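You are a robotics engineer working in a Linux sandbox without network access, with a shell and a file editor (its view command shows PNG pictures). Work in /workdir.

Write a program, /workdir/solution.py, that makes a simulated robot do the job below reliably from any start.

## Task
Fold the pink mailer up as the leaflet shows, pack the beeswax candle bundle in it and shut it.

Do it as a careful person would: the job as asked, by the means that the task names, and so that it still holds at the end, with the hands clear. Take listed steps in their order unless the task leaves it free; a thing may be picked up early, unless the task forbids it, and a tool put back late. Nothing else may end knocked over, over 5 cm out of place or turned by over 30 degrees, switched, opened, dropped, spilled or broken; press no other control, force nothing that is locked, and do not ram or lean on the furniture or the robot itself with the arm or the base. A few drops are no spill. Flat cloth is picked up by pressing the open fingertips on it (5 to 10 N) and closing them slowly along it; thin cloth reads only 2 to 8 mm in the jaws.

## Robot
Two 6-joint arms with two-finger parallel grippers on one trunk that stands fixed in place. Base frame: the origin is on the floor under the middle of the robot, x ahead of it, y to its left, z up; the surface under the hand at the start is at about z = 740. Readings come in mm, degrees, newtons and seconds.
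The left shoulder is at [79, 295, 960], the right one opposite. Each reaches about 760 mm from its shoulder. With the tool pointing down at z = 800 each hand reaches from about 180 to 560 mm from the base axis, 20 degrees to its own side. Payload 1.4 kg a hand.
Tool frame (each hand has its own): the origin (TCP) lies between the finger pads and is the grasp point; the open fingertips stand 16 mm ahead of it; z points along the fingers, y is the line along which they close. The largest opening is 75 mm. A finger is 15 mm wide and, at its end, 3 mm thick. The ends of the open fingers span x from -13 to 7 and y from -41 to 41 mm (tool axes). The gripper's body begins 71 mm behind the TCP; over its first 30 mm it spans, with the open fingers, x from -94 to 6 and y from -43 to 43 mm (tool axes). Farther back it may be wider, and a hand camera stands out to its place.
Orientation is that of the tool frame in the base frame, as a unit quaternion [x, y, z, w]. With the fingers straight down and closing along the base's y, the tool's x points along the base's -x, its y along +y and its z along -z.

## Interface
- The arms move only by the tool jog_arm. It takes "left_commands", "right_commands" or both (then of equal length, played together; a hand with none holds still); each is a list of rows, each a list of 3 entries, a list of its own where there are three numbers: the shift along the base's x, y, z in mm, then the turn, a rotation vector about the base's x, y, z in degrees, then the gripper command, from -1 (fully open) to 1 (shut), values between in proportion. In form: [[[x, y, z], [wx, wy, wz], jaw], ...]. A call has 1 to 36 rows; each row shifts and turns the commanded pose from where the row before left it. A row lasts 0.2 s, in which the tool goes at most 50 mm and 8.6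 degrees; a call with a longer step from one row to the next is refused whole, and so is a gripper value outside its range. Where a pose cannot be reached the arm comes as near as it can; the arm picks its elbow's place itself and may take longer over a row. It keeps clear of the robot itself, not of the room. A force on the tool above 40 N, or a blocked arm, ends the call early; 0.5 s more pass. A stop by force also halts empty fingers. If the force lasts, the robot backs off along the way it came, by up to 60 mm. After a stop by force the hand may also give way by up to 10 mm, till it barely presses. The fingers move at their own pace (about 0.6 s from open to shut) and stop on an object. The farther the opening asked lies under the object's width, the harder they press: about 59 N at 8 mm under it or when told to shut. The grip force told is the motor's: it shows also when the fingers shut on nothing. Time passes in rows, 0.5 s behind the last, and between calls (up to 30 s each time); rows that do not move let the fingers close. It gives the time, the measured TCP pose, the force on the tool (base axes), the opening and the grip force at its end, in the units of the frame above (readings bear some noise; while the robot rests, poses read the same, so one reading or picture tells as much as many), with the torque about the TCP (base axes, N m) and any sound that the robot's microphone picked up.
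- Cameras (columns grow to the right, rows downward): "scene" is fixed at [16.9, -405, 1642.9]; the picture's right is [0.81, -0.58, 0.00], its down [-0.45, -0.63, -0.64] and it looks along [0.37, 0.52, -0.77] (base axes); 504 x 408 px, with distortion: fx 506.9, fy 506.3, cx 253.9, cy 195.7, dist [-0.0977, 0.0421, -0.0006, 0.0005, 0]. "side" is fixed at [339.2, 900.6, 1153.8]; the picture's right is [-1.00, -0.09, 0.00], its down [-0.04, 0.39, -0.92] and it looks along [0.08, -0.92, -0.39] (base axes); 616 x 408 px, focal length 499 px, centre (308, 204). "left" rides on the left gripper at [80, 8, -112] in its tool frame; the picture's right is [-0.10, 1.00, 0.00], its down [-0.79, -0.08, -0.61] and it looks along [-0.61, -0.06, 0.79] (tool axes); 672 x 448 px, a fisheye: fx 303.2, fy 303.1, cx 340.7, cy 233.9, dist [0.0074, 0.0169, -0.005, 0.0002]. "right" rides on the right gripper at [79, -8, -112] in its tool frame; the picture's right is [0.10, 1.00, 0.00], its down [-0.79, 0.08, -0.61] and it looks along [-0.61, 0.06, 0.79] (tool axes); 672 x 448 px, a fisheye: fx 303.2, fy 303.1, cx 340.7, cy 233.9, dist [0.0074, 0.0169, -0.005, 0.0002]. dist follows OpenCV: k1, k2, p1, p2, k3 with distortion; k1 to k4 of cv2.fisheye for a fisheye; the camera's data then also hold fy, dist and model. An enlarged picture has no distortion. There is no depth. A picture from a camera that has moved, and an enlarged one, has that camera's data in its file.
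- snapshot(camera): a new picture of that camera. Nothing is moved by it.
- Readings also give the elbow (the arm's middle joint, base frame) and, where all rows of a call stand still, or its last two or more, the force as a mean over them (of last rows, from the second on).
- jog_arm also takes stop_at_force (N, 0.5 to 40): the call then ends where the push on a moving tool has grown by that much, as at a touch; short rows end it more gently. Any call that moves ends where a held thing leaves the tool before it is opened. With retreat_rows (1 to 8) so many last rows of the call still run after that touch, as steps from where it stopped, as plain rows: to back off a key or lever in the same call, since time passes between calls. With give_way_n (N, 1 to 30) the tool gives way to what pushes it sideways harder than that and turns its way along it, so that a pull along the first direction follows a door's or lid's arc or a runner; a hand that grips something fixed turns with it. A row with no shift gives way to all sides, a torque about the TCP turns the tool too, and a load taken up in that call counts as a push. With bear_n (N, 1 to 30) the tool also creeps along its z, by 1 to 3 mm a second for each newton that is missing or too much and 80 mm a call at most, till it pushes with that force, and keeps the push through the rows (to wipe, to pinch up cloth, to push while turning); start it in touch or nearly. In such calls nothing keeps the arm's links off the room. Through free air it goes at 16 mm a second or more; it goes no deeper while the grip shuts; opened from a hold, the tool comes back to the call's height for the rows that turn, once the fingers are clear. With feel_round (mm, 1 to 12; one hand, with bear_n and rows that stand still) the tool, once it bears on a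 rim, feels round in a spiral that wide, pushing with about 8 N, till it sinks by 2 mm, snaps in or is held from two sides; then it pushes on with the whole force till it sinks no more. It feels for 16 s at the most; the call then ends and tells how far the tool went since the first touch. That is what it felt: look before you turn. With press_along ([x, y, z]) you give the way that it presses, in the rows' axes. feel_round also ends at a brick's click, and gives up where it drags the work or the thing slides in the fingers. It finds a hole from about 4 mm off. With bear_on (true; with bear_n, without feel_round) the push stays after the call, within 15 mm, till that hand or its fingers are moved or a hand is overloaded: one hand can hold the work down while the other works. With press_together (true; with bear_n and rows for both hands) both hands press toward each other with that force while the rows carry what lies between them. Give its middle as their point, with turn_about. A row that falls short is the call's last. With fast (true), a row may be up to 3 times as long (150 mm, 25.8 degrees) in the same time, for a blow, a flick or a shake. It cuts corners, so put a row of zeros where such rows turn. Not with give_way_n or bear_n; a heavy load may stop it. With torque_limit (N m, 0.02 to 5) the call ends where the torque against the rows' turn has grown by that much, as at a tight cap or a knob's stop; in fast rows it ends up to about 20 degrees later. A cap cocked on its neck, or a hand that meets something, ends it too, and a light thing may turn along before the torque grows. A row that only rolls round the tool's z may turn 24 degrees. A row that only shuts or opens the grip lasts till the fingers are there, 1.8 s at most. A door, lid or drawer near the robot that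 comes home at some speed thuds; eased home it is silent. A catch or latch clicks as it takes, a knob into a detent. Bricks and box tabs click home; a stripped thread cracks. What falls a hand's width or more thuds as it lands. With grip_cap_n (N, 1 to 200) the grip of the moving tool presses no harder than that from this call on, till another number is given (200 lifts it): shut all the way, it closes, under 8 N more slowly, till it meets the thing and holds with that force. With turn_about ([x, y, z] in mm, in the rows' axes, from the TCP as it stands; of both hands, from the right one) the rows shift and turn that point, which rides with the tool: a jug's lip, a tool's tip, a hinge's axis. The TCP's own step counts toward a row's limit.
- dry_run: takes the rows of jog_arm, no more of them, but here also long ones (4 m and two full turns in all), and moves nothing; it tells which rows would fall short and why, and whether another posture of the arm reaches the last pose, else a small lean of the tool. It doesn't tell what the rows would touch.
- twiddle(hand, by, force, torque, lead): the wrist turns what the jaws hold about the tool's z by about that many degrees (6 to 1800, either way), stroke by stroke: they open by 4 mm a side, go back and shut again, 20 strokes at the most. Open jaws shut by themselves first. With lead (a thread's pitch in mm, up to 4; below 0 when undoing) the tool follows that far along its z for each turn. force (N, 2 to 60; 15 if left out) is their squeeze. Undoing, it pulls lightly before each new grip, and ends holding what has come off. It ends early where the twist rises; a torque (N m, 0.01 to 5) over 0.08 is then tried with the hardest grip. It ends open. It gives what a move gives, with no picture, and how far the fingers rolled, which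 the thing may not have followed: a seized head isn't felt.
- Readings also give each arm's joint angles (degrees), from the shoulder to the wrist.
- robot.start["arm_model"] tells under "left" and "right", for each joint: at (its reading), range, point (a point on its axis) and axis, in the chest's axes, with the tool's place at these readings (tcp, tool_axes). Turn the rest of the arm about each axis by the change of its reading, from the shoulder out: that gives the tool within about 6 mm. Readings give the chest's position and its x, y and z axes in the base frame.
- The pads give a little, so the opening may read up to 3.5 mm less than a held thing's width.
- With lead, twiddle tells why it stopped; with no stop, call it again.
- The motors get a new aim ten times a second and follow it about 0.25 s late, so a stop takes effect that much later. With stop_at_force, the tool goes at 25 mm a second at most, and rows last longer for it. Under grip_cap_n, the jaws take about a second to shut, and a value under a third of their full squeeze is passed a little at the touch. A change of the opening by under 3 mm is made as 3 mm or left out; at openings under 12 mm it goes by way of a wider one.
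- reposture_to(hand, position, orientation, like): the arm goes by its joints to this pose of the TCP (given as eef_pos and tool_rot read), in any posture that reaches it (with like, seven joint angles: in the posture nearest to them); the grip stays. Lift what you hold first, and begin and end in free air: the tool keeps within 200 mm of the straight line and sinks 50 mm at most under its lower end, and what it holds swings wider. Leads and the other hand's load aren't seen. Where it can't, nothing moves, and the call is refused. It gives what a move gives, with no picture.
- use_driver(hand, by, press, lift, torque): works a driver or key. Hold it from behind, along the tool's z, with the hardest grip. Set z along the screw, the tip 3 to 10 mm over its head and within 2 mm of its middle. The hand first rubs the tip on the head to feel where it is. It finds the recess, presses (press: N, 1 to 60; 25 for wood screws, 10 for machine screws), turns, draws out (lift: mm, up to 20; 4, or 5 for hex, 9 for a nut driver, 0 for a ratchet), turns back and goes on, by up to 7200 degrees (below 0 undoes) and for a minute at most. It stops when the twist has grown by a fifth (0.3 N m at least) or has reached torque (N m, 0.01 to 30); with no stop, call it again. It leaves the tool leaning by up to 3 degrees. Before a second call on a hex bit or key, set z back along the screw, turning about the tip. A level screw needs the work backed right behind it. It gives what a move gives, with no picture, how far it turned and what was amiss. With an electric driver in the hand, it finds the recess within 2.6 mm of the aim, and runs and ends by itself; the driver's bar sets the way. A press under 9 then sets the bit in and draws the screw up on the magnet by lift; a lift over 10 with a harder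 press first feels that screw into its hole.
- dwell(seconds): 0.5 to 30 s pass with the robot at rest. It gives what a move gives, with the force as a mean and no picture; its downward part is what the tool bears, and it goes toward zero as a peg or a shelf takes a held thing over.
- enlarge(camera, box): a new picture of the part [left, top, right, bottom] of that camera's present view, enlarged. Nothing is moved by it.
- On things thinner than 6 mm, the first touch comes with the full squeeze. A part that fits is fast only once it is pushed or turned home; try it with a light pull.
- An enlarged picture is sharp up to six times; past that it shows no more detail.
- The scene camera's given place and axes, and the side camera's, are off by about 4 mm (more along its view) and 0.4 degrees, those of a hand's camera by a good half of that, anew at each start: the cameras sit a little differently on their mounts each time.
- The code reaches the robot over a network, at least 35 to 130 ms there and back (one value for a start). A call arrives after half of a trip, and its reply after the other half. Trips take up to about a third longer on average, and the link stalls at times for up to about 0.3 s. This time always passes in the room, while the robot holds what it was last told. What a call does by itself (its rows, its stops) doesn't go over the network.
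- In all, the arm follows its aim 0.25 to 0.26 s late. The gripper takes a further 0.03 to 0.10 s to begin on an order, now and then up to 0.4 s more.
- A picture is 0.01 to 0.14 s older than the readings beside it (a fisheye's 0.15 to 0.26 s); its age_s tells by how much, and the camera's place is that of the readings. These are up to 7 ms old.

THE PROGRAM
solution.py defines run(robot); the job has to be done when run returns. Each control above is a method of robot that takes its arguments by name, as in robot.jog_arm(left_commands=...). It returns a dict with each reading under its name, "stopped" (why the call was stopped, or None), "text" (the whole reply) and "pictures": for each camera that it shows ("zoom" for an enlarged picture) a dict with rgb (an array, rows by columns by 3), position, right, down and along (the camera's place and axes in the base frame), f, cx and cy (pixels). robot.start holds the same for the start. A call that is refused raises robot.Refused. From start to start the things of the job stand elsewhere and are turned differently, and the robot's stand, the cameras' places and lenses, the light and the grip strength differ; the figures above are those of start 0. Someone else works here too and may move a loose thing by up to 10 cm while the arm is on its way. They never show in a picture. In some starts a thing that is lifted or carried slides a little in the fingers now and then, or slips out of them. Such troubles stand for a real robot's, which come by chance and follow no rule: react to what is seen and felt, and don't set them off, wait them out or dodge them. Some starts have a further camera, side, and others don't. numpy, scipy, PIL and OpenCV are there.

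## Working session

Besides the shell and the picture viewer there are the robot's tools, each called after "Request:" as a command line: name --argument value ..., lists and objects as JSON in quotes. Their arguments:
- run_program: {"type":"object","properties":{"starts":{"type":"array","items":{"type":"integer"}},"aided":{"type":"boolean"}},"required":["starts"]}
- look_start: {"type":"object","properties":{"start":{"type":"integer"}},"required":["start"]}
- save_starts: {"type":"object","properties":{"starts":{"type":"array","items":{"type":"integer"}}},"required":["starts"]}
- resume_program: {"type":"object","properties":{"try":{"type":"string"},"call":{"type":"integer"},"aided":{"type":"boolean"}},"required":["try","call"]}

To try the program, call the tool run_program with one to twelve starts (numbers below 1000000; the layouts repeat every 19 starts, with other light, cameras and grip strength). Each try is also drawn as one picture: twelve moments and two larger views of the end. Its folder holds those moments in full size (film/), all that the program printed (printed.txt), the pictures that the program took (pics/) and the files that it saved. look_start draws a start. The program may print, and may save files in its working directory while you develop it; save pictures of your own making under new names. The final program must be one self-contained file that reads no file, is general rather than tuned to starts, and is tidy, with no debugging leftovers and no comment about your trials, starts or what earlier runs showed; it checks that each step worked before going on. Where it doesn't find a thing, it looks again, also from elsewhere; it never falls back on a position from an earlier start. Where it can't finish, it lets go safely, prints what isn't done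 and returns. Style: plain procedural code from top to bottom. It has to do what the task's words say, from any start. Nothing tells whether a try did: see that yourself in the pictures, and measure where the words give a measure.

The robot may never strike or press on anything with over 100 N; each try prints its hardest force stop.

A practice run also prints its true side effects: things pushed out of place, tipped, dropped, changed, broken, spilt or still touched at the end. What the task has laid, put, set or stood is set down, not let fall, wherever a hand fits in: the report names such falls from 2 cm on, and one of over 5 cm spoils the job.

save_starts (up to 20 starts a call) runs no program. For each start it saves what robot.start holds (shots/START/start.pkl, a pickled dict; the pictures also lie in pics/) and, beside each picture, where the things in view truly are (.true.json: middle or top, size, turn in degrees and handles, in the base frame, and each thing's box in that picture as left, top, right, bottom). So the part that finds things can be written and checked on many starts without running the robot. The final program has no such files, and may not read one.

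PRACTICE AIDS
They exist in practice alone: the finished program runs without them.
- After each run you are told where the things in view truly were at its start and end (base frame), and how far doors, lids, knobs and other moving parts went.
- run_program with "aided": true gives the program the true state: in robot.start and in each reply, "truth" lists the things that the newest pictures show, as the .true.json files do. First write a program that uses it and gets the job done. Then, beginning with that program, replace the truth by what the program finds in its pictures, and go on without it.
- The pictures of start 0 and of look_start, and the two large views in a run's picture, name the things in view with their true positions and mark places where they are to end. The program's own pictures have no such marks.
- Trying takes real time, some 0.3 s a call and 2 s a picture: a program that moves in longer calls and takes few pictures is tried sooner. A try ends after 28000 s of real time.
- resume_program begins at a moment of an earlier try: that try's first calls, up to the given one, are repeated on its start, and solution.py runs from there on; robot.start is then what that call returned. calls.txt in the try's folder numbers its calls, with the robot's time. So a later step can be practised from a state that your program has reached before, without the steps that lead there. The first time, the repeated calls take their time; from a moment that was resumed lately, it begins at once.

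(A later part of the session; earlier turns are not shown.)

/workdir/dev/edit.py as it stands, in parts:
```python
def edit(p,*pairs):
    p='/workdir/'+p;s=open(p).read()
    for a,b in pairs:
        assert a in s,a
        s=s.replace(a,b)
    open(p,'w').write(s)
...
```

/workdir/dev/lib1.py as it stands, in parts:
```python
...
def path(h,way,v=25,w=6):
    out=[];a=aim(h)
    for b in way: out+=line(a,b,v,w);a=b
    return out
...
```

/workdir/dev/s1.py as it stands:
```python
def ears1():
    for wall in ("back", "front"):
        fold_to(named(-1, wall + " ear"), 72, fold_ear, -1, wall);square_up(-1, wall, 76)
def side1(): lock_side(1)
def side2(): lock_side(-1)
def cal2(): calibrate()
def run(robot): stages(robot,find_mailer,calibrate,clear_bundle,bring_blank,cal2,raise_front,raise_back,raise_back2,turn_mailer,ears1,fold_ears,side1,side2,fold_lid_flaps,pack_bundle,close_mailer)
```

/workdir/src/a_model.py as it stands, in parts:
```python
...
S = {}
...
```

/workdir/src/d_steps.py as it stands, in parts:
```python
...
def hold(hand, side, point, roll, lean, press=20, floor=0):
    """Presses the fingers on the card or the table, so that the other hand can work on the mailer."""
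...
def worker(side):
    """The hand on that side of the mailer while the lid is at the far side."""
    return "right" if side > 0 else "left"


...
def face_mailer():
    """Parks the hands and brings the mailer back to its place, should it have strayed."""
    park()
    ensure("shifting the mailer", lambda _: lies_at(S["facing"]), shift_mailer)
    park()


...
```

```bash
cd /workdir; sed -n 430,853p src/d_steps.py
```

```text
        raise Trouble("the lid is out of reach")
    move({"left": way[0][:14]}, step=18)
    let_go("right")
    S["hold"] = None
    move({"left": way[0][14:]}, step=12)
    wait(7)
    show('back');print(err('left'))  #D
    move({"left": way[1]}, step=18, rest=0)
    move({"left": [on_tuck(radius, 88, gap=70)]}, rest=2)
    move({"left": [raised("left", 50)]}, rest=2)
    bent("back", 81, 6, 8)
    expect("tuck", 0, 12)
    look("left")


def on_back(degrees, off=0, force=0):
    """The left hand's shut fingertips high on the outer face of the back wall."""
    point = folded(1, "back", (10, 96, -2 - off), {"back": degrees})
    push = force * np.array([0, -sin(degrees), cos(degrees) - 0.3])
    return at(1, point, 0, (0, np.interp(degrees, (90, 150), (56, 40))), push=push)


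def press_back():
    """Bends the back wall far over, so that it springs back to upright."""
    front_stop()
    start = angle("back")
    move({"left": [at(1, (10, 185, 190), 0, (0, 25))]})
    hover("left", lambda: drawn_back(on_back(start, 18), 70))
    move({"left": [on_back(start, 14)]}, step=15, free=True)
    way = [on_back(a, force=np.interp(a, (start, 138, 152), (0, 4, 7))) for a in np.linspace(start, 152, 12)]
    for k in range(0, 12, 3):
        steer("left", way[k:k + 3], 5, 5)
        show('press');print(err('left'), err('right'))  #D
    wait(5)
    ease("left")
    move({"left": [on_back(a) for a in np.linspace(145, 85, 7)] + [on_back(85, 20), drawn_back(on_back(85, 20), 70)]},
         step=12)
    move({"left": [at(1, (10, 185, 190), 0, (0, 25))]}, rest=2)
    bent("back", 87, 6, 6)
    for name in ("left back ear", "right back ear"):
        expect(name, angle(name) - 8, 8)
    look("left")


def worker(side):
    """The hand on that side of the mailer while the lid is at the far side."""
    return "right" if side > 0 else "left"


def named(side, part):
    return worker(side) + " " + part


def shift_mailer():
    """Carries the mailer back to its place by the front wall, on a way that keeps the wrist clear of the lid."""
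    aside = at(1, (-110, -105, 150), 0)
    move({"left": [aside, at(1, (25, -100, 130), 0)]})
    carry("left", flap_at("front", 25, 0), S["facing"])
    move({"left": [at(1, (25, -100, 130), 0), at(1, (-110, -105, 150), 0)]})


def face_mailer():
    """Parks the hands and brings the mailer back to its place, should it have strayed."""
    park()
    ensure("shifting the mailer", lambda _: lies_at(S["facing"]), shift_mailer)
    park()


def hold_base(side, steep=False):
    """The hand from the other side holds the base down; it stands steeper where the lid is worked on."""
    if S["hold"] != (side, steep):
        face_mailer()
        hold(worker(-side), side, *(((-17, -11), -15, (-31, -10)) if steep else ((-33, -8), 10, (-35, -12))), 12)
        S["hold"] = side, steep


def on_ear(side, wall, degrees, off=0, force=0):
    """Shut fingertips low on the outer face of a wall's ear that is turned in by that angle."""
    k = 1 if wall == "back" else -1
    up = np.array([0, k * cos(angle(wall)), sin(angle(wall))])
    outside = np.array([0, k * sin(angle(wall)), -cos(angle(wall))])
    along = cos(degrees) * np.array([1, 0, 0]) - sin(degrees) * outside
    face = sin(degrees) * np.array([1, 0, 0]) + cos(degrees) * outside
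    point = np.array([92.4, k * 54, CARD / 2]) + 32 * along + 14 * up + (7 + off) * face
    lean = (33, np.clip(5 - degrees / 2.5, -28, 5 - off / 3)) if wall == "back" else (32, degrees / 15 - 10)
    return at(side, point, 28, lean, push=-force * face * [1, 1, 0])


def fold_ear(side, wall):
    hand, name = worker(side), named(side, wall + " ear")
    hold_base(side)
    start = angle(name) - 4
    hover(hand, lambda: drawn_back(on_ear(side, wall, start, 14), 80))
    move({hand: [on_ear(side, wall, start, 14)]}, step=15, free=True)
    way = [on_ear(side, wall, a, force=min(1.5, (a - start) / 20)) for a in np.linspace(start, 148, 16)]
    for k in range(0, 16, 4):
        move({hand: way[k:k + 4]}, step=8, rest=0)
        show(name, only=(name, wall));print(err(hand))  #D
    wait(4)
    move({hand: [on_ear(side, wall, a) for a in np.linspace(140, 80, 7)] + [on_ear(side, wall, 80, 25)]}, step=12)
    move({hand: [raised(hand, 70)]}, rest=2)
    bent(wall, angle(wall) - 5, 5)
    look(hand, *({name: degrees} for degrees in (86, 60, 30, 0)))


def flatten(hand, flap):
    """Presses a raised flap back on the table."""
    spot = flap["crease"] + 0.65 * flap["length"] * cos(angle(flap["name"])) * flap["out"]
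    move({hand: [at(1, (*spot, 70), flap["roll"]), at(1, (*spot, 30), flap["roll"])]})
    spot = flap["crease"] + 0.65 * flap["length"] * flap["out"]
    move({hand: [at(1, (*spot, 8), flap["roll"]), at(1, (*spot, 2), flap["roll"], push=(0, 0, -8))]}, step=5)
    wait(6)
    move({hand: [raised(hand, 1), raised(hand, 70)]}, step=15, rest=2)
    bent(flap["name"], 20, 6)
    look(hand)


def ray(degrees):
    return np.array([cos(degrees), 0, sin(degrees)])


def under_side(side, degrees, off=0, height=0, push=(0, 0, 0)):
    """The outer finger's pad at the end of a side flap that stands at that angle."""
    point = (95.7 + off, 0, height) + np.interp(degrees, (20, 70), (108, 97)) * ray(degrees)
    return at(side, point, 90, (12, -degrees / 2.5), 45, (1, 0), push)


def lift_side(side):
    """Takes the end of a side flap up by the friction of a finger's pad."""
    hand, name = worker(side), named(side, "outer")
    hold_base(side)
    hover(hand, lambda: under_side(side, 0, 10, 70))
    bear(other(hand), 16)
    move({hand: [under_side(side, 0, 10, 25)]})
    move({hand: [under_side(side, 0, 10, 6)]}, step=7, free=True)
    move({hand: [under_side(side, 0, 10, 0, (0, 0, -4)), under_side(side, 0, push=(-7, 0, -3))]}, step=3)
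    way = [under_side(side, a, push=(np.interp(a, (10, 70), (-7, -2)), 0, 0)) for a in range(2, 80, 4)]
    move({hand: way[:3]}, step=2, rest=0)
    move({hand: way[3:6]}, step=4, rest=0)
    move({hand: way[6:]}, step=8)
    show('lift', only=('outer', 'top', 'inner'))  #D
    move({hand: [under_side(side, a) for a in (70, 60, 50)] + [under_side(side, 45, 30)]}, step=15)
    move({hand: [raised(hand, 60)]}, rest=2)
    bear(other(hand), 11)
    bent(name, 35, 10)
    for part in ("top", "inner"):
        expect(named(side, part), 4, 4)
    look(hand)


def folded(side, name, point, folds):
    """Where a point of a panel lies with these folds; both points are mirrored in u where side is -1."""
    point = np.array(point) * [side, 1, 1]
    for hinge in hinges_of(name)[::-1]:
        panel = PANELS[hinge]
        fold = about(panel["axis"], np.radians(folds.get(hinge, angle(hinge))))
        point = panel["crease"] + fold @ (point - panel["crease"])
    return point * [side, 1, 1]


def behind_wall(side, wall, degrees, off=0):
    """Shut fingertips behind the end of the front wall, or behind the wing that the back wall carries."""
    if wall == "front":
        return at(side, folded(side, wall, (86, -94, -5 - off), {wall: degrees}), 28, (33, -14))
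    return at(side, folded(side, named(side, "wing"), (110, 150, -7 - off), {wall: degrees}), 28, (35, 0))


def square_wall(side, wall):
    """Pushes a wall upright again."""
    hold_base(side)
    hand, start = worker(side), angle(wall)
    hover(hand, lambda: drawn_back(behind_wall(side, wall, start, 16), 50))
    move({hand: [behind_wall(side, wall, start, 16)]}, step=15, free=True)
    move({hand: [behind_wall(side, wall, start), behind_wall(side, wall, 95, -2)]}, step=6, rest=2)
    show('squared', only=(wall, 'lid','wing'));print(err(hand))  #D
    move({hand: [behind_wall(side, wall, 80, 16), drawn_back(behind_wall(side, wall, 80, 16), 50)]}, step=12, rest=2)
    bent(wall, 87, 4)
    expect(named(side, "wing"), angle(named(side, "wing")), 8)
    look(hand)


def on_side(side, outer, turn, radius, lean, spare, push=(0, 0), off=0):
    """The inner fingertip on a side flap that is turned in at its top; the outer pad is behind that crease."""
    reach = radius * ray(outer + turn) + (4.3 + off) * ray(outer + turn - 90)
    point = (95.7, -12, CARD / 2) + 51 * ray(outer) + reach
    gap = max(1.5 + reach @ ray(180 - lean) + spare, 0)
    return at(side, point, 90, (lean, np.interp(lean, (24, 45), (-29, -16))), gap, (-1, 0), (push[0], 0, push[1]))


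def over_side(side, turn):
    """The inner fingertip on the inner wall, rolled over by that angle; the outer one backs the outer wall."""
    point = (96, -12, 56) + 7 * ray(92 + turn / 2) + np.interp(turn, (110, 160), (37, 51)) * ray(90 + turn)
    lean = (np.interp(turn, (100, 165), (20, 3)), -29)
    return at(side, point, 90, lean, (97 - point[0]) / cos(lean[0]), (-1, 0), (-4, 0, -5))


def behind_side(side, outer, off=0):
    """The outer fingertip behind the outer wall, the inner one high over the inner wall."""
    point = (95.7, -12, CARD / 2) + 42 * ray(outer) + (2 + off) * ray(outer - 90)
    lean = np.interp(outer, (55, 90), (38, 24))
    return at(side, point, 90, (lean, np.interp(lean, (24, 45), (-29, -16))), 66, (1, 0))


def wedged(side, press):
    """The inner fingertip pushes the inner wall's foot outward, against the outer pad on the wall's top corner."""
    goal = at(side, (88.5, -14, 8), 90, (-6, -23), 13, (-1, 0), (3, 0, -press))
    goal["push"][3:] -= 450 * side * box_frame()[0][:, 1]
    return goal


def crease_top(side):
    """Tips a side flap in over the ears, then bends its top crease far over while the outer wall leans out."""
    hand, start = worker(side), angle(named(side, "outer"))
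    turn = angle(named(side, "top")) + angle(named(side, "inner"))
    hover(hand, lambda: drawn_back(on_side(side, start, turn, 42, 40, 0, off=22), 50))
    move({hand: [on_side(side, start, turn, 42, 40, 0, off=18)]}, step=15, free=True)
    way = [on_side(side, a, turn, 38, 40 - (a - start) / 3, 0) for a in np.linspace(start, 90, 7)]
    way += [on_side(side, 90, a, 33, 22, 20, -4 * ray(a)[::2]) for a in np.linspace(turn + 10, 78, 8)]
    move({hand: way}, step=6)
    show('over', only=SIDE);print(err(hand))  #D
    check_way(hand, 20)
    for outer, turn, lean in ((80, 92, 22), (65, 106, 24), (50, 116, 27), (38, 123, 30), (27, 129, 32)):
        push = -5 * ray(outer + turn - 90) - 1.5 * ray(outer + turn)
        steer(hand, [on_side(side, outer, turn, 32, lean, 18, push[::2])], 6, 3)
        show(outer, only=SIDE[2:]);print(err(hand))  #D
    wait(4)
    ease(hand)
    move({hand: [on_side(side, outer, turn, 32, lean, spare, (0, -2)) for outer, turn, lean, spare in (
        (40, 118, 34, 18), (55, 108, 38, 8), (70, 100, 33, 0), (90, 92, 26, 0))]}, step=5)
    show('up', only=SIDE);print(err(hand))  #D


def right_side(side):
    """Stands a side wall up again that has sprung open, and presses its top down on the ears."""
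    hand, start = worker(side), angle(named(side, "outer"))
    hover(hand, lambda: lifted(behind_side(side, start, 16), 55))
    move({hand: [behind_side(side, start, 16)]}, step=15, free=True)
    move({hand: [behind_side(side, a) for a in np.linspace(start, 90, 7)]}, step=6)
    for height, force in ((58, 3), (54, 16)):
        move({hand: [at(side, (85, -12, height), 90, (32, -22), 16, (-1, 0), (-1, 0, -force))]}, rest=2)
    wait(3)
    show('top', only=SIDE);print(err(hand))  #D


def roll_side(side):
    """Rolls the inner wall over the ears and sets its tabs into the mouths of the slots."""
    hand, turn = worker(side), angle(named(side, "top")) + angle(named(side, "inner"))
    hold_base(side)
    (crease_top if turn < 85 else right_side)(side)
    move({hand: [over_side(side, a) for a in np.linspace(np.clip(turn, 105, 150), 160, 7)]}, step=5, rest=0)
    move({hand: [at(side, (83, -12, 7), 90, (0, -29), 28, push=(-3, 0, -5))]}, rest=2)
    show('deep', only=SIDE);print(err(hand))  #D
    check_way(hand, 26)
    for gap, u in ((22, 86), (17, 88), (13, 90), (5, 92)):
        move({hand: [at(side, (u, -12, 9), 90, (0, -26), gap)]}, step=2)
    show('squeezed', only=SIDE[2:]);print(err(hand), err(other(hand)))  #D
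    for press in (5, 9, 13):
        move({hand: [wedged(side, press)]}, rest=2)
        show('dragged', only=SIDE[2:]);print(err(hand))  #D
    move({hand: [at(side, (86, -12, 9), 90, (2, -26), 22, (-1, 0))]}, rest=3)
    move({hand: [at(side, (92, -15, 65), 90, (0, -28), 36), at(side, (100, -15, 100), 90, (10, -25), 36)]}, step=15)
    bent("back", max(angle("back"), 84), 4, 7)
    expect("front", max(angle("front"), 84), 4)


def side_folds(side, *degrees):
    return {named(side, part): each for part, each in zip(("outer", "top", "inner", "front ear", "back ear"), degrees)}


def locked(side):
    """A side wall has clicked home: it, its ears and the walls that they hold stay as they are."""
    for name, degrees in {**side_folds(side, 89.5, 85.5, 94.5, 89.5, 89.5), "front": 89, "back": 89}.items():
        settled(name, degrees, 0.7)
        BELIEF["locked"].add(name)


def side_states(side):
    """The states in which a side flap may be left: rolled in, sprung open, half raised, barely raised."""
    return [side_folds(side, *state) for state in ((90, 73, 106, 90, 90), (55, 55, 65), (60, 10, 5), (25, 4, 2))]


def click_side(side):
    """Presses on top of the double wall, unless it has sprung open, so that its tabs click into the base."""
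    hand = worker(side)
    move({hand: [at(side, (88, -15, 100), 20, (10, -15))]}, rest=2, free=True)
    look(hand, *side_states(side)[:3])
    show('seated', only=SIDE)  #D
    if angle(named(side, "outer")) < 78 and S["clicks"] < 2:
        return
    move({hand: [at(side, (88, -15, 62), 20, (10, -15))]}, step=7, free=True)
    for press in (6, 15):
        move({hand: [at(side, (88, -15, 54), 20, (10, -15), push=(0, 0, -press))]}, step=3, rest=3)
        show(press, only=SIDE[2:]);print(err(hand))  #D
    move({hand: [raised(hand, 1), raised(hand, 50)]}, rest=2)
    S["clicks"] += 2 * MOCK()  #D


def on_wing(side, degrees, off=0, force=0):
    """Shut fingertips low on the outer face of a lid wing that is turned in by that angle."""
    point = folded(side, named(side, "wing"), (112, 153, -6 - off), {named(side, "wing"): degrees})
    face = np.array([sin(degrees), cos(degrees), 0])
    return at(side, point, 28, (33, np.clip(6 - degrees / 3, -32, 6)), push=-force * face)


def fold_wing(side):
    hand, name = worker(side), named(side, "wing")
    hold_base(side, steep=True)
    start = angle(name) - 4
    hover(hand, lambda: drawn_back(on_wing(side, start, 14), 50))
    move({hand: [on_wing(side, start, 14)]}, step=15, free=True)
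    way = [on_wing(side, a, force=min(3, (a - start) / 12)) for a in np.linspace(start, 172, 20)]
    for k in range(0, 20, 5):
        steer(hand, way[k:k + 5], 6)
        show(name, only=(name, 'lid'));print(err(hand),np.degrees(ARM[hand]['strain']))  #D
    wait(5)
    ease(hand)
    move({hand: [on_wing(side, a) for a in np.linspace(150, 80, 7)] + [on_wing(side, 80, 25)]}, step=12)
    move({hand: [raised(hand, 40)]}, rest=2)
    bent("lid", angle("lid"), 4)
    look(hand, *({name: degrees} for degrees in (88, 62, 35, 8)))


def round_tuck(lid, tuck, gap=None, force=0, radius=25):
    """The right hand's fingers in line with the tuck, one on each face."""
    point = folded(1, "tuck", (55, 209.7 + radius, CARD / 2), {"lid": lid, "tuck": tuck})
    goal = at(1, point, 180, (38, 0), gap, push=(0, force, 0))
    return dict(goal, tool=turned(box_frame()[0][:, 0] * (angle("back") + lid + tuck - 90)) @ goal["tool"])


def fold_tuck():
    """Bends the tuck forward and the lid back."""
    hold_base(1, steep=True)
    O=('lid','tuck','wing')  #D
    hover("right", lambda: round_tuck(angle("lid"), angle("tuck") + 14, 60, radius=62))
    lid, tuck = angle("lid"), angle("tuck")
    move({"right": [round_tuck(lid, tuck + 10, 60)]}, step=10, free=True)
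    move({"right": [round_tuck(lid, tuck + 10, 0)]}, rest=4)
    show('gripped',only=O);print(err('right'))  #D
    bear("left", 14, (0, -3, 0))
    move({"right": [round_tuck(lid - a / 6, a, None, a / 30) for a in range(10, 61, 10)]}, step=8, swivel=4)
    show('leant',only=O);print(err('right'))  #D
    move({"right": [round_tuck(-a, 50 + a * 1.1, None, 4) for a in range(15, 46, 5)]}, step=8, swivel=4)
    show('back');print(err('right'))  #D
    wait(5)
    move({"right": [round_tuck(-a, 10 + a * 2) for a in range(40, 19, -5)]}, step=10)
    bear("left", 12)
    move({"right": [round_tuck(-20, 50, 50)]}, rest=2)
    move({"right": [round_tuck(-20, 50, 50, radius=75)]}, step=12, rest=2)
    bent("lid", -18, 8, 8)
    expect("tuck", 48, 8)
    look("right")


def behind_corner(u, v, z, force=0):
    return at(-1, (u, v, z), 95, (50, -7), push=(0, -force, 0))


def back_stop():
    """Sets the left hand's fingers behind the mailer, so that it cannot slide away."""
    hover("left", lambda: behind_corner(130, 74, 75))
    move({"left": [behind_corner(110, 76, 42), behind_corner(74, 76, 30)]}, step=10, free=True)
    move({"left": [behind_corner(74, 63, 30)]}, step=4, rest=2)
    bent("back", angle("back"), 0)


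def on_lid(lid, tuck, force=0, press=0, off=0):
    """The right hand's near fingertip on the tuck's outer face; the far one is over the lid and may press on it."""
    point = folded(1, "tuck", (-40, 243, -off - np.interp(lid + tuck, (60, 150), (3, 0))), {"lid": lid, "tuck": tuck})
    way = angle("back") + lid + tuck
    lean = lid - np.degrees(np.arccos((33 * sin(tuck) + 2.5) / 46)) if press else 20
    goal = at(1, point, 180, (20, -lean), 46, (0, -1), (0, -force * sin(way), force * cos(way)))
    goal["push"] += at(1, point, 180, (20, -lean), 46, (0, 1), (0, -press * cos(lid), -press * sin(lid)))["push"]
    return goal


def atop_lid(lid, lean, press):
    """The right hand's far fingertip on the lid."""
    return at(1, folded(1, "lid", (-40, 170, -2), {"lid": lid}), 180, (20, lean), 46, (0, 1), (0, 0, -press))


def lid_states():
    """The states in which the lid may be left: shut, lying on its tuck, or more or less open."""
    return [dict(lid=lid, tuck=tuck) for lid, tuck in ((90, 89), (80, 15), (66, 65), (45, 62), (20, 55), (-8, 52))]


def shut_lid():
    """Steers the tuck in behind the front wall as the lid comes down, and presses the lid home."""
    if not lies_at(S["facing"]):
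        face_mailer()
    if is_parked("right"):
        move({"right": [at(1, (150, -30, 200), 180, (25, -20), 46)]})
    move({"right": [at(1, (20, -10, 225), 180, (25, -25), 46)]})
    O=('lid','tuck','wing')  #D
    back_stop()
    show('stop');print(err('left'))  #D
    hover("right", lambda: lifted(on_lid(angle("lid"), angle("tuck"), off=12), 25))
    lid, tuck = angle("lid"), angle("tuck")
    move({"right": [on_lid(lid, tuck, off=12)]}, step=10, free=True)
    move({"right": [on_lid(lid, tuck + 2, 1)]}, step=5)
    stop, backing = to_box(measured("left")[0])[1], aimed("left")
    place = value("place").copy()  #D
    stages = ((25, 64, 3, 0, 0), (42, 72, 3, 0, 0), (52, 85, 4, 0, 0), (56, 100, 5, 0, 2), (58, 113, 6, 1, 4),
              (64, 113, 6, 3, 4), (72, 111, 6, 3, 4))
    for *stage, back in [stage for stage in stages if stage[0] > min(lid, 50)]:
        move({"left": [dict(backing, push=behind_corner(0, 0, 0, back)["push"])]}, rest=0)
        steer("right", [on_lid(*stage)], 7, 4)
        value("place")[:2] += (to_box(measured("left")[0])[1] - stop) * box_frame()[0][:2, 1]
        show(stage);print(err('right'),value('place')-place)  #D
    photo('lid',(0,-50,60),60,'scene')  #D
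    move({"left": [backing], "right": [atop_lid(73, -15, 5)]}, rest=0)
    ease("right")
    move({"right": [atop_lid(76, 0, 6)]}, swivel=4)
    show('turned');print(err('right'))  #D
    move({"right": [atop_lid(91, 8, 10)]}, step=4, swivel=3)
    show('pressed');print(err('right'))  #D
    wait(6)
    move({"right": [raised("right", 1), raised("right", 60)]}, step=10, rest=3)
    show('free')  #D
    move({"left": [behind_corner(80, 78, 32), behind_corner(130, 76, 75), parked("left")]})
    move({"right": [at(1, (20, -45, 170), 180, (0, -15), 75)]})
    wait(5)
    shaken(8)
    if MOCK(): value("lid")[:] = 90  #D
    look("right", *lid_states())
```

```bash
cd /workdir; cat src/b_arm.py; cat dev/w3.py
```

```text
# ---------------------------------------------------------------- the arms

def read_pose(reading, hand):
    return np.array(reading[hand + "_eef_pos"]), Rotation.from_quat(reading[hand + "_tool_rot"]).as_matrix()


def read_joints(reading, hand):
    return np.radians(reading[hand + "_joint angles"])[JOINTS]


def read_chain(start, hand):
    model = start["arm_model"][hand]
    chest, origin = np.array(start["chest axes"]).T, np.array(start["chest position"])
    axes = np.array(model["axis"])[JOINTS] @ chest.T
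    axes /= np.linalg.norm(axes, axis=1)[:, None]
    points = np.array(model["point"])[JOINTS] @ chest.T + origin
    return dict(at=np.radians(model["at"])[JOINTS], range=np.radians(model["range"])[JOINTS], points=points,
                axes=axes, wrist=points[5] + axes[5] * ((points[4] - points[5]) @ axes[5]),
                tcp=chest @ np.array(model["tcp"]) + origin,
                tool=Rotation.from_matrix(chest @ np.array(model["tool_axes"]).T).as_matrix())


def forward(chain, q):
    """The TCP, the tool's axes, the Jacobian and a point on each joint's axis."""
    turn, shift, points, axes = np.eye(3), np.zeros(3), [], []
    for point, axis, angle in zip(chain["points"], chain["axes"], q - chain["at"]):
        points.append(turn @ point + shift)
        axes.append(turn @ axis)
        step = about(axis, angle)
        turn, shift = turn @ step, shift + turn @ (point - step @ point)
    tcp, points, axes = turn @ chain["tcp"] + shift, np.array(points), np.array(axes)
    return tcp, turn @ chain["tool"], np.vstack([np.cross(axes, tcp - points).T, axes.T]), points


def inverse(chain, tcp, tool):
    """The joint angles for a pose, elbow up, or None beyond the arm's length."""
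    axes, points = chain["axes"], chain["points"]
    turn = tool @ chain["tool"].T
    wrist = tcp + turn @ (chain["wrist"] - chain["tcp"])
    swing = angle_about(axes[0], chain["wrist"] - points[0], wrist - points[0])
    undo = about(axes[0], -swing)
    turn, wrist = undo @ turn, undo @ (wrist - points[0]) + points[0]
    along = turn @ axes[5]
    sway = np.sign(axes[1] @ cross(axes[4], axes[5])) * (
        np.arcsin(np.clip(axes[1] @ along, -1, 1)) - np.arcsin(axes[1] @ axes[5]))
    swayed = about(axes[4], sway)
    pitch = angle_about(axes[1], swayed @ axes[5], along)
    pitched = about(axes[1], pitch)
    roll = angle_about(axes[5], axes[4], (pitched @ swayed).T @ turn @ axes[4])
    span = wrist - pitched @ (chain["wrist"] - points[3]) - points[1]
    upper, lower = points[2] - points[1], points[3] - points[2]
    bend = (span @ span - upper @ upper - lower @ lower) / (2 * np.linalg.norm(upper) * np.linalg.norm(lower))
    if abs(bend) > 1:
        return None
    elbow = np.arccos(bend) - angle_about(axes[1], upper, lower)
    shoulder = angle_about(axes[1], upper + about(axes[1], elbow) @ lower, span)
    q = chain["at"] + [swing, shoulder, elbow, pitch - shoulder - elbow, sway, roll]
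    middle = chain["range"].mean(1)
    return (q - middle + np.pi) % (2 * np.pi) - np.pi + middle


def start_arms():
    S["clicks"] = 0
    for hand in ("left", "right"):
        reading = S["reading"]
        ARM[hand] = dict(chain=read_chain(reading, hand), command=read_pose(reading, hand),
                         q=read_joints(reading, hand), gap=75.0, push=np.zeros(6), heading=np.zeros(6),
                         strain=np.zeros(6), checks=3)


def fingertips(hand, q):
    tcp, tool = forward(ARM[hand]["chain"], q + np.radians(value(hand + " joints")))[:2]
    return tcp + value(hand + " shift") + tool @ TIP, tool


def measured(hand):
    return fingertips(hand, read_joints(S["reading"], hand))


def pose(tip, tool, gap=None, push=None):
    """A pose of the point between the fingertips, with the opening and the force and torque to exert there."""
    return dict(tip=np.array(tip, float), tool=tool, gap=gap, push=np.zeros(6) if push is None else push)


def aimed(hand):
    arm = ARM[hand]
    return pose(*fingertips(hand, arm["q"]), arm["gap"], arm["push"])


def joints_for(hand, goal, spare=1.5):
    arm = ARM[hand]
    q = inverse(arm["chain"], goal["tip"] - value(hand + " shift") - goal["tool"] @ TIP, goal["tool"])
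    if q is None:
        return None
    q = q - np.radians(value(hand + " joints"))
    low, high = arm["chain"]["range"].T
    return q if np.degrees(np.minimum(q - low, high - q).min()) > spare else None


def lead_of(arm):
    """How far the joints' command has to lead to make up for friction, sag and the wanted push."""
    tcp, tool, jacobian, points = forward(arm["chain"], arm["q"])
    weight = np.zeros(6)
    for joint, place, mass in ((1, points[1:3].mean(0), 1.5), (2, points[2:4].mean(0), 1.0), (3, points[4], 0.45),
                               (4, points[5], 0.4), (5, tcp + tool @ [-44, 0, -110], 0.7)):
        weight[:joint + 1] += (jacobian[3:].T * np.cross(place - points, -0.00981 * mass * UP)).sum(1)[:joint + 1]
    friction = np.array([0.3, 0.45, 0.1, 1, 1, 0.8]) + np.array([0, 0.115, 0.165, 0.3, 0.2, 0]) * abs(weight)
    sag = np.array([0, 0.025, 0.03, 0.08, 0, 0]) * weight
    force, torque = arm["push"][:3], arm["push"][3:] + cross(tool @ TIP, arm["push"][:3])
    return (np.radians(friction * arm["heading"] - sag) + arm["strain"]
            + jacobian.T @ np.r_[force, torque] / 1000 / STIFFNESS)


def row_to(hand, goal):
    arm = ARM[hand]
    q = joints_for(hand, goal)
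    if q is None:
        raise Trouble(f"the {hand} hand cannot reach {goal['tip'].round()}")
    arm["heading"] = np.clip(arm["heading"] + np.degrees(q - arm["q"]) * [12, 4, 5, 5, 5, 5], -1, 1)
    arm.update(q=q, push=goal["push"], gap=goal["gap"])
    tcp, tool = forward(arm["chain"], q + lead_of(arm))[:2]
    last_tcp, last_tool = arm["command"]
    shift, turn = tcp - last_tcp, turn_of(tool @ last_tool.T)
    excess = max(1, np.linalg.norm(shift) / 49, np.linalg.norm(turn) / 8.5)
    shift, turn = shift / excess, turn / excess
    arm["command"] = (last_tcp + shift, turned(turn) @ last_tool)
    return [shift.tolist(), turn.tolist(), float(np.clip(1 - goal["gap"] / 37.5, -1, 1))]


def in_steps(hand, goals, step, swivel):
    """The poses, one a row, on straight lines through the goals."""
    last, steps = aimed(hand), []
    for goal in goals:
        turn = turn_of(goal["tool"] @ last["tool"].T)
        gap = last["gap"] if goal["gap"] is None else goal["gap"]
        count = 1 + int(max(np.linalg.norm(goal["tip"] - last["tip"]) / step, np.linalg.norm(turn) / swivel,
                            np.linalg.norm((goal["push"] - last["push"])[:3]) / 5))
        for part in np.arange(1, count + 1) / count:
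            steps.append(pose(last["tip"] + part * (goal["tip"] - last["tip"]), turned(part * turn) @ last["tool"],
                              gap, last["push"] + part * (goal["push"] - last["push"])))
        last = steps[-1]
    return steps


def note(reading):
    """Keeps the newest readings and counts the clicks that were heard."""
    S["reading"] = reading
    S["clicks"] += "".join(re.findall(r"heard: .*", reading["text"])).count("click")
    return reading


def wait(seconds):
    note(S["robot"].dwell(seconds=seconds))


def check_way(hand, limit):
    if np.linalg.norm(measured(hand)[0] - aimed(hand)["tip"]) > limit:
        raise Trouble(f"something is in the way of the {hand} hand")


def check_command(hand):
    """In free air the hand's offset from its aim tells where the robot's command truly is, which a stop blurs."""
    arm = ARM[hand]
    check_way(hand, 30)
    ahead = np.clip(read_joints(S["reading"], hand) - arm["q"], -0.05, 0.05) * (abs(arm["heading"]) > 0.99)
    shift, turn = np.split(forward(arm["chain"], arm["q"])[2] @ ahead * max(1 / (arm["checks"] + 1.2), 0.25), 2)
    tcp, tool = arm["command"]
    arm.update(command=(tcp + shift, turned(np.degrees(turn)) @ tool), checks=arm["checks"] + 1)


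def move(ways, step=30, swivel=7, rest=1, free=False, holding=False, **options):
    """Takes the hands through their lists of poses together; free says that they end in free air.

    It goes on after a jolt on a resting hand, and after card has slipped off fingers that were not to hold it.
    """
    steps = {hand: in_steps(hand, goals, step, swivel) for hand, goals in ways.items()}
    first, count, jolts = 0, max(map(len, steps.values())) + rest, 0
    for hand, goals in steps.items():
        for goal in goals:
            if joints_for(hand, goal) is None:
                raise Trouble(f"the {hand} hand cannot reach {goal['tip'].round()}")
    while first < count:
        rows = {hand + "_commands": [row_to(hand, goals[min(k, len(goals) - 1)])
                                     for k in range(first, min(first + 36, count))]
                for hand, goals in steps.items()}
        reading = note(S["robot"].jog_arm(**rows, **options))
        stop = reading["stopped"] or "out of reach" * ("out of reach" in reading["text"])
        if not stop:
            first += 36
            continue
        pressing = {hand: [aimed(hand)] for hand in ARM if hand not in ways and ARM[hand]["push"].any()}
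        for hand, arm in ARM.items():
            q = np.clip(read_joints(reading, hand), *(arm["chain"]["range"] + [0.03, -0.03]).T)
            arm.update(command=read_pose(reading, hand), q=q, push=np.zeros(6), strain=np.zeros(6), checks=0)
        row = re.search(r"row (\d+) \((left|right) hand", stop)
        jolts += "left the tool" not in stop
        if not row or not (row[2] in pressing and jolts < 3 or "left the tool" in stop and not holding):
            raise Trouble(f"a move ended early: {stop}")
        if pressing:
            move(pressing)
        first += int(row[1])
        count = max(count, first + 1)
    if free:
        for hand in ways:
            check_command(hand)


def steer(hand, goals, step=5, limit=6):
    """Follows the poses closely against a load of up to so many newtons more than their push.

    After each short step the lag of the soft joints is added to their command, till the hand is next eased.
    """
    arm = ARM[hand]
    most = limit * np.array([0.5, 0.5, 0.4, 0.2, 0.2, 0.06]) / STIFFNESS
    for goal in in_steps(hand, goals, step, 5):
        move({hand: [goal]}, rest=0)
        arm["strain"] = np.clip(arm["strain"] + 0.7 * (arm["q"] - read_joints(S["reading"], hand)), -most, most)


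def ease(hand):
    ARM[hand]["strain"] = np.zeros(6)


def opening(hand):
    return S["reading"][hand + "_gripper_width"]


def lifted(goal, height):
    """That pose without its push and higher by so much."""
    return pose(goal["tip"] + height * UP, goal["tool"], goal["gap"])


def raised(hand, height, gap=None):
    return dict(lifted(aimed(hand), height), gap=gap)


def drawn_back(goal, length):
    """That pose without its push and drawn back along the fingers."""
    return pose(goal["tip"] - length * goal["tool"][:, 2], goal["tool"], goal["gap"])


def other(hand):
    return "right" if hand == "left" else "left"


def sign(hand):
    return 1 if hand == "left" else -1


def at(side, point, roll, lean=(0, 0), gap=0.0, finger=None, push=(0, 0, 0), share=1.0):
    """A pose in the mailer's axes, mirrored in u where side is -1.

    roll is the way that the fingers' slanted edges face, lean the way that the wrist leans in degrees.
    With finger, a direction, the point and share of the push are those of the fingertip on that side.
    """
    flip, axes = np.array([side, 1, 1]), box_frame()[0]
    tilt = turned(cross(UP, np.array([*lean, 0]) * flip))
    tool = axes @ tilt @ yawed(90 + side * (roll - 90)) @ DOWN
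    reach = np.zeros(3)
    if finger is not None:
        reach = tool[:, 1] * gap / 2 * np.sign(tool[:, 1] @ axes @ (np.array([*finger, 0]) * flip))
    force = axes @ (np.array(push) * flip)
    return pose(from_box(np.array(point) * flip) - reach, tool, gap, np.r_[force, cross(reach * share, force)])


def standing(hand, tip, heading, push):
    """Shut fingers on a point of the base frame; they lean as the reach asks."""
    home = np.array([60 - tip[0], sign(hand) * 300 - tip[1], 0])
    span = np.linalg.norm(home)
    slant = home / span * np.clip((span - 410) / 4, 0, 35) + [np.clip((300 - tip[0]) / 2.5, 0, 40), 0, 0]
    return pose(tip, turned(cross(UP, slant)) @ yawed(heading) @ DOWN, 0.0, np.r_[push, 0, 0, 0])


def within_reach(hand, goals):
    """Whether the joints allow all these poses and the hand's command keeps clear of the trunk's beam."""
    for goal in goals:
        q = joints_for(hand, goal, 3)
        if q is None:
            return False
        tip, tool = fingertips(hand, q + lead_of(dict(ARM[hand], q=q, push=goal["push"], heading=0)))
        x, y, z = (tip + HAND_CORNERS @ tool.T).T
        if np.hypot(np.maximum(x - 150, 0), np.maximum(abs(z - 875) - 45, 0)).min() < 30:
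            return False
    return True


def parked(hand):
    return pose((300, 400 if hand == "left" else -340, 930), yawed(sign(hand) * 10) @ DOWN)


import sys;sys.path.insert(0,'/workdir/dev')
from w2 import *
import itertools
res=[]
def cl(g,keys):
    q=joints_for('left',g,3)
    if q is None: return [-9]*len(keys)
    C=cloud('left',q,0);P=panel_dist(np.vstack([C[1],C[0][np.tile(FP[:,2]<-12,2)]]),ignore=('outer','inner','ear','base','right wing','right top','back'));return [P[k][0] for k in keys]
folds();W=[round_tuck(-4,60,0,2)]+[round_tuck(-a,50+a*1.1,0,4) for a in(15,30,45)]+[round_tuck(-20,50,50),round_tuck(-20,50,50,radius=75)]
T=cKDTree(np.vstack([np.vstack(cloud('right',joints_for('right',g)+k*lead_of(dict(ARM['right'],q=joints_for('right',g),push=g['push'])),g['gap'])) for g in W for k in(0,1)]))
for u,v,r,lu,lv in itertools.product((-33,-22,-10,2),(-8,-12),(-30,-15,0,15),(-30,-34,-38,-42),(-7,-10,-13)):
    H=at(1,(u,v,2),r,(lu,lv),push=(0,-3,-14));folds();a=cl(H,('front','left wing','left top','tuck'))
    if min(a[:3])<3: continue
    b=cl(at(1,(u+.2*lu,v+.2*lv,25),r,(lu,lv)),('left wing','tuck'));folds(lid=-2,tuck=50);c=cl(H,('tuck',));q=joints_for('left',H)
    d=min(T.query(np.vstack(cloud('left',q+k*lead_of(dict(ARM['left'],q=q,push=H['push'])),0)))[0].min() for k in(0,1))
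    res.append((min(a[:3]+b[:1]+[c[0]+4,d-28]),u,v,r,lu,lv,np.round(a+b+c+[d])))
for x in sorted(res,key=lambda x:-x[0])[:10]: print(x[1:])
```

```bash
cd /workdir; python3 - <<'E'
import sys;sys.path.insert(0,'dev')
from edit import *
edit('src/d_steps.py',
('''def hold_base(side, steep=False):
    """The hand from the other side holds the base down; it stands steeper where the lid is worked on."""
    if S["hold"] != (side, steep):
        face_mailer()
        hold(worker(-side), side, *(((-17, -11), -15, (-31, -10)) if steep else ((-33, -8), 10, (-35, -12))), 12)
        S["hold"] = side, steep
''','''def hold_base(side, work="wall"):
    """The hand from the other side holds the base down, in a stance that leaves room for that work."""
    stances = dict(wall=((-33, -8), 10, (-35, -12)), wing=((-25, -8), -10, (-25, -9)), tuck=((-22, -12), -15, (-34, -10)))
    if S["hold"] != (side, work):
        face_mailer()
        hold(worker(-side), side, *stances[work], 12)
        S["hold"] = side, work
'''),
('hold_base(side, steep=True)','hold_base(side, "wing")'),
('hold_base(1, steep=True)','hold_base(1, "tuck")'))
E
./mk.sh s1.py | tail -30 | cut -c1-220; cat mockall.sh
```

```text
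mock ok 826
raise_back: l joint 4 J4[ 10 -91 100]; hands 44 [321 160 923][335 118 742]
raise_back2: l lid 0 tip[10 54 43]@[27 61 55]; l right wing 0 tip[10 36 39]@[ 89 68 126]; l back 0 tip[10 50 43]@[30 62 52]; l left wing 6 tip[10 18 24]@[-94 77 128]
ears1: l left front ear 0 tip[-120 -76  13]@[-141 -64  21]; l leaf2 16 [-122  68  15]; l left back ear 0 tip[-122  68  15]@[-127  61  27]
fold_ears: r front 0 tip[ 86 -70 38]@[ 92 -68 50]; r right wing 6 tip[69 33 18]@[127 46 97]
side1: r right front ear 0 tip[ 83 -12 11]@[97 -6 27]; r right back ear 5 tip[ 86 -12  9]@[97 1 41]; r right wing 0 tip[111 72 95]@[116 65 107]; hands 33 [368 33 742][362 -95 749]
side2: l lid 5 tip[-95 -14  9]@[-58 47 103]; l tuck 5 tip[-33 -8  3]@[-62 45 206]; l left front ear 0 tip[-83 -12 11]@[-97 -6 27]; l left back ear 4 tip[-86 -12  9]@[-97 -0 34]; l left wing 3 tip[-96 -10 50]@[-125  48 14
fold_lid_flaps: l front 4 tip[-22 -12  2]@[-79 -59 54]; l lid 1 tip[-58 42 100]@[-86 50 114]; l left wing 0 tip[-113  58 100]@[-120  53 111]; r lid 0 tip[ 55 110 140]@[ 83 51 156]; r tuck 0 tip[ 55 46 181]@[ 58 49 196]; 
pack_bundle: l front 4 tip[-22 -12  2]@[-79 -59 55]; r front 4 tip[ 0 7 11]@[ 24 -50 54]
close_mailer: l left wing 3 tip[-74 63 30]@[-89 57 54]; l back 0 tip[-74 63 30]@[-84 56 37]; l left back ear 0 tip[-74 63 30]@[-91 55 43]; l left outer 0 tip[-74 63 30]@[-97 56 37]; l left top 1 tip[-74 63 30]@[-89 53 54
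#!/bin/bash
# mockall.sh 'grep-pattern' starts...
p=$1; shift
for i in "$@"; do echo $i; done | xargs -P2 -I{} sh -c "python3 dev/mock.py {} 2>&1 | grep -v '^mock ok' | grep -E '$p' | cut -c1-330 | sed 's/^/{} /'"
```

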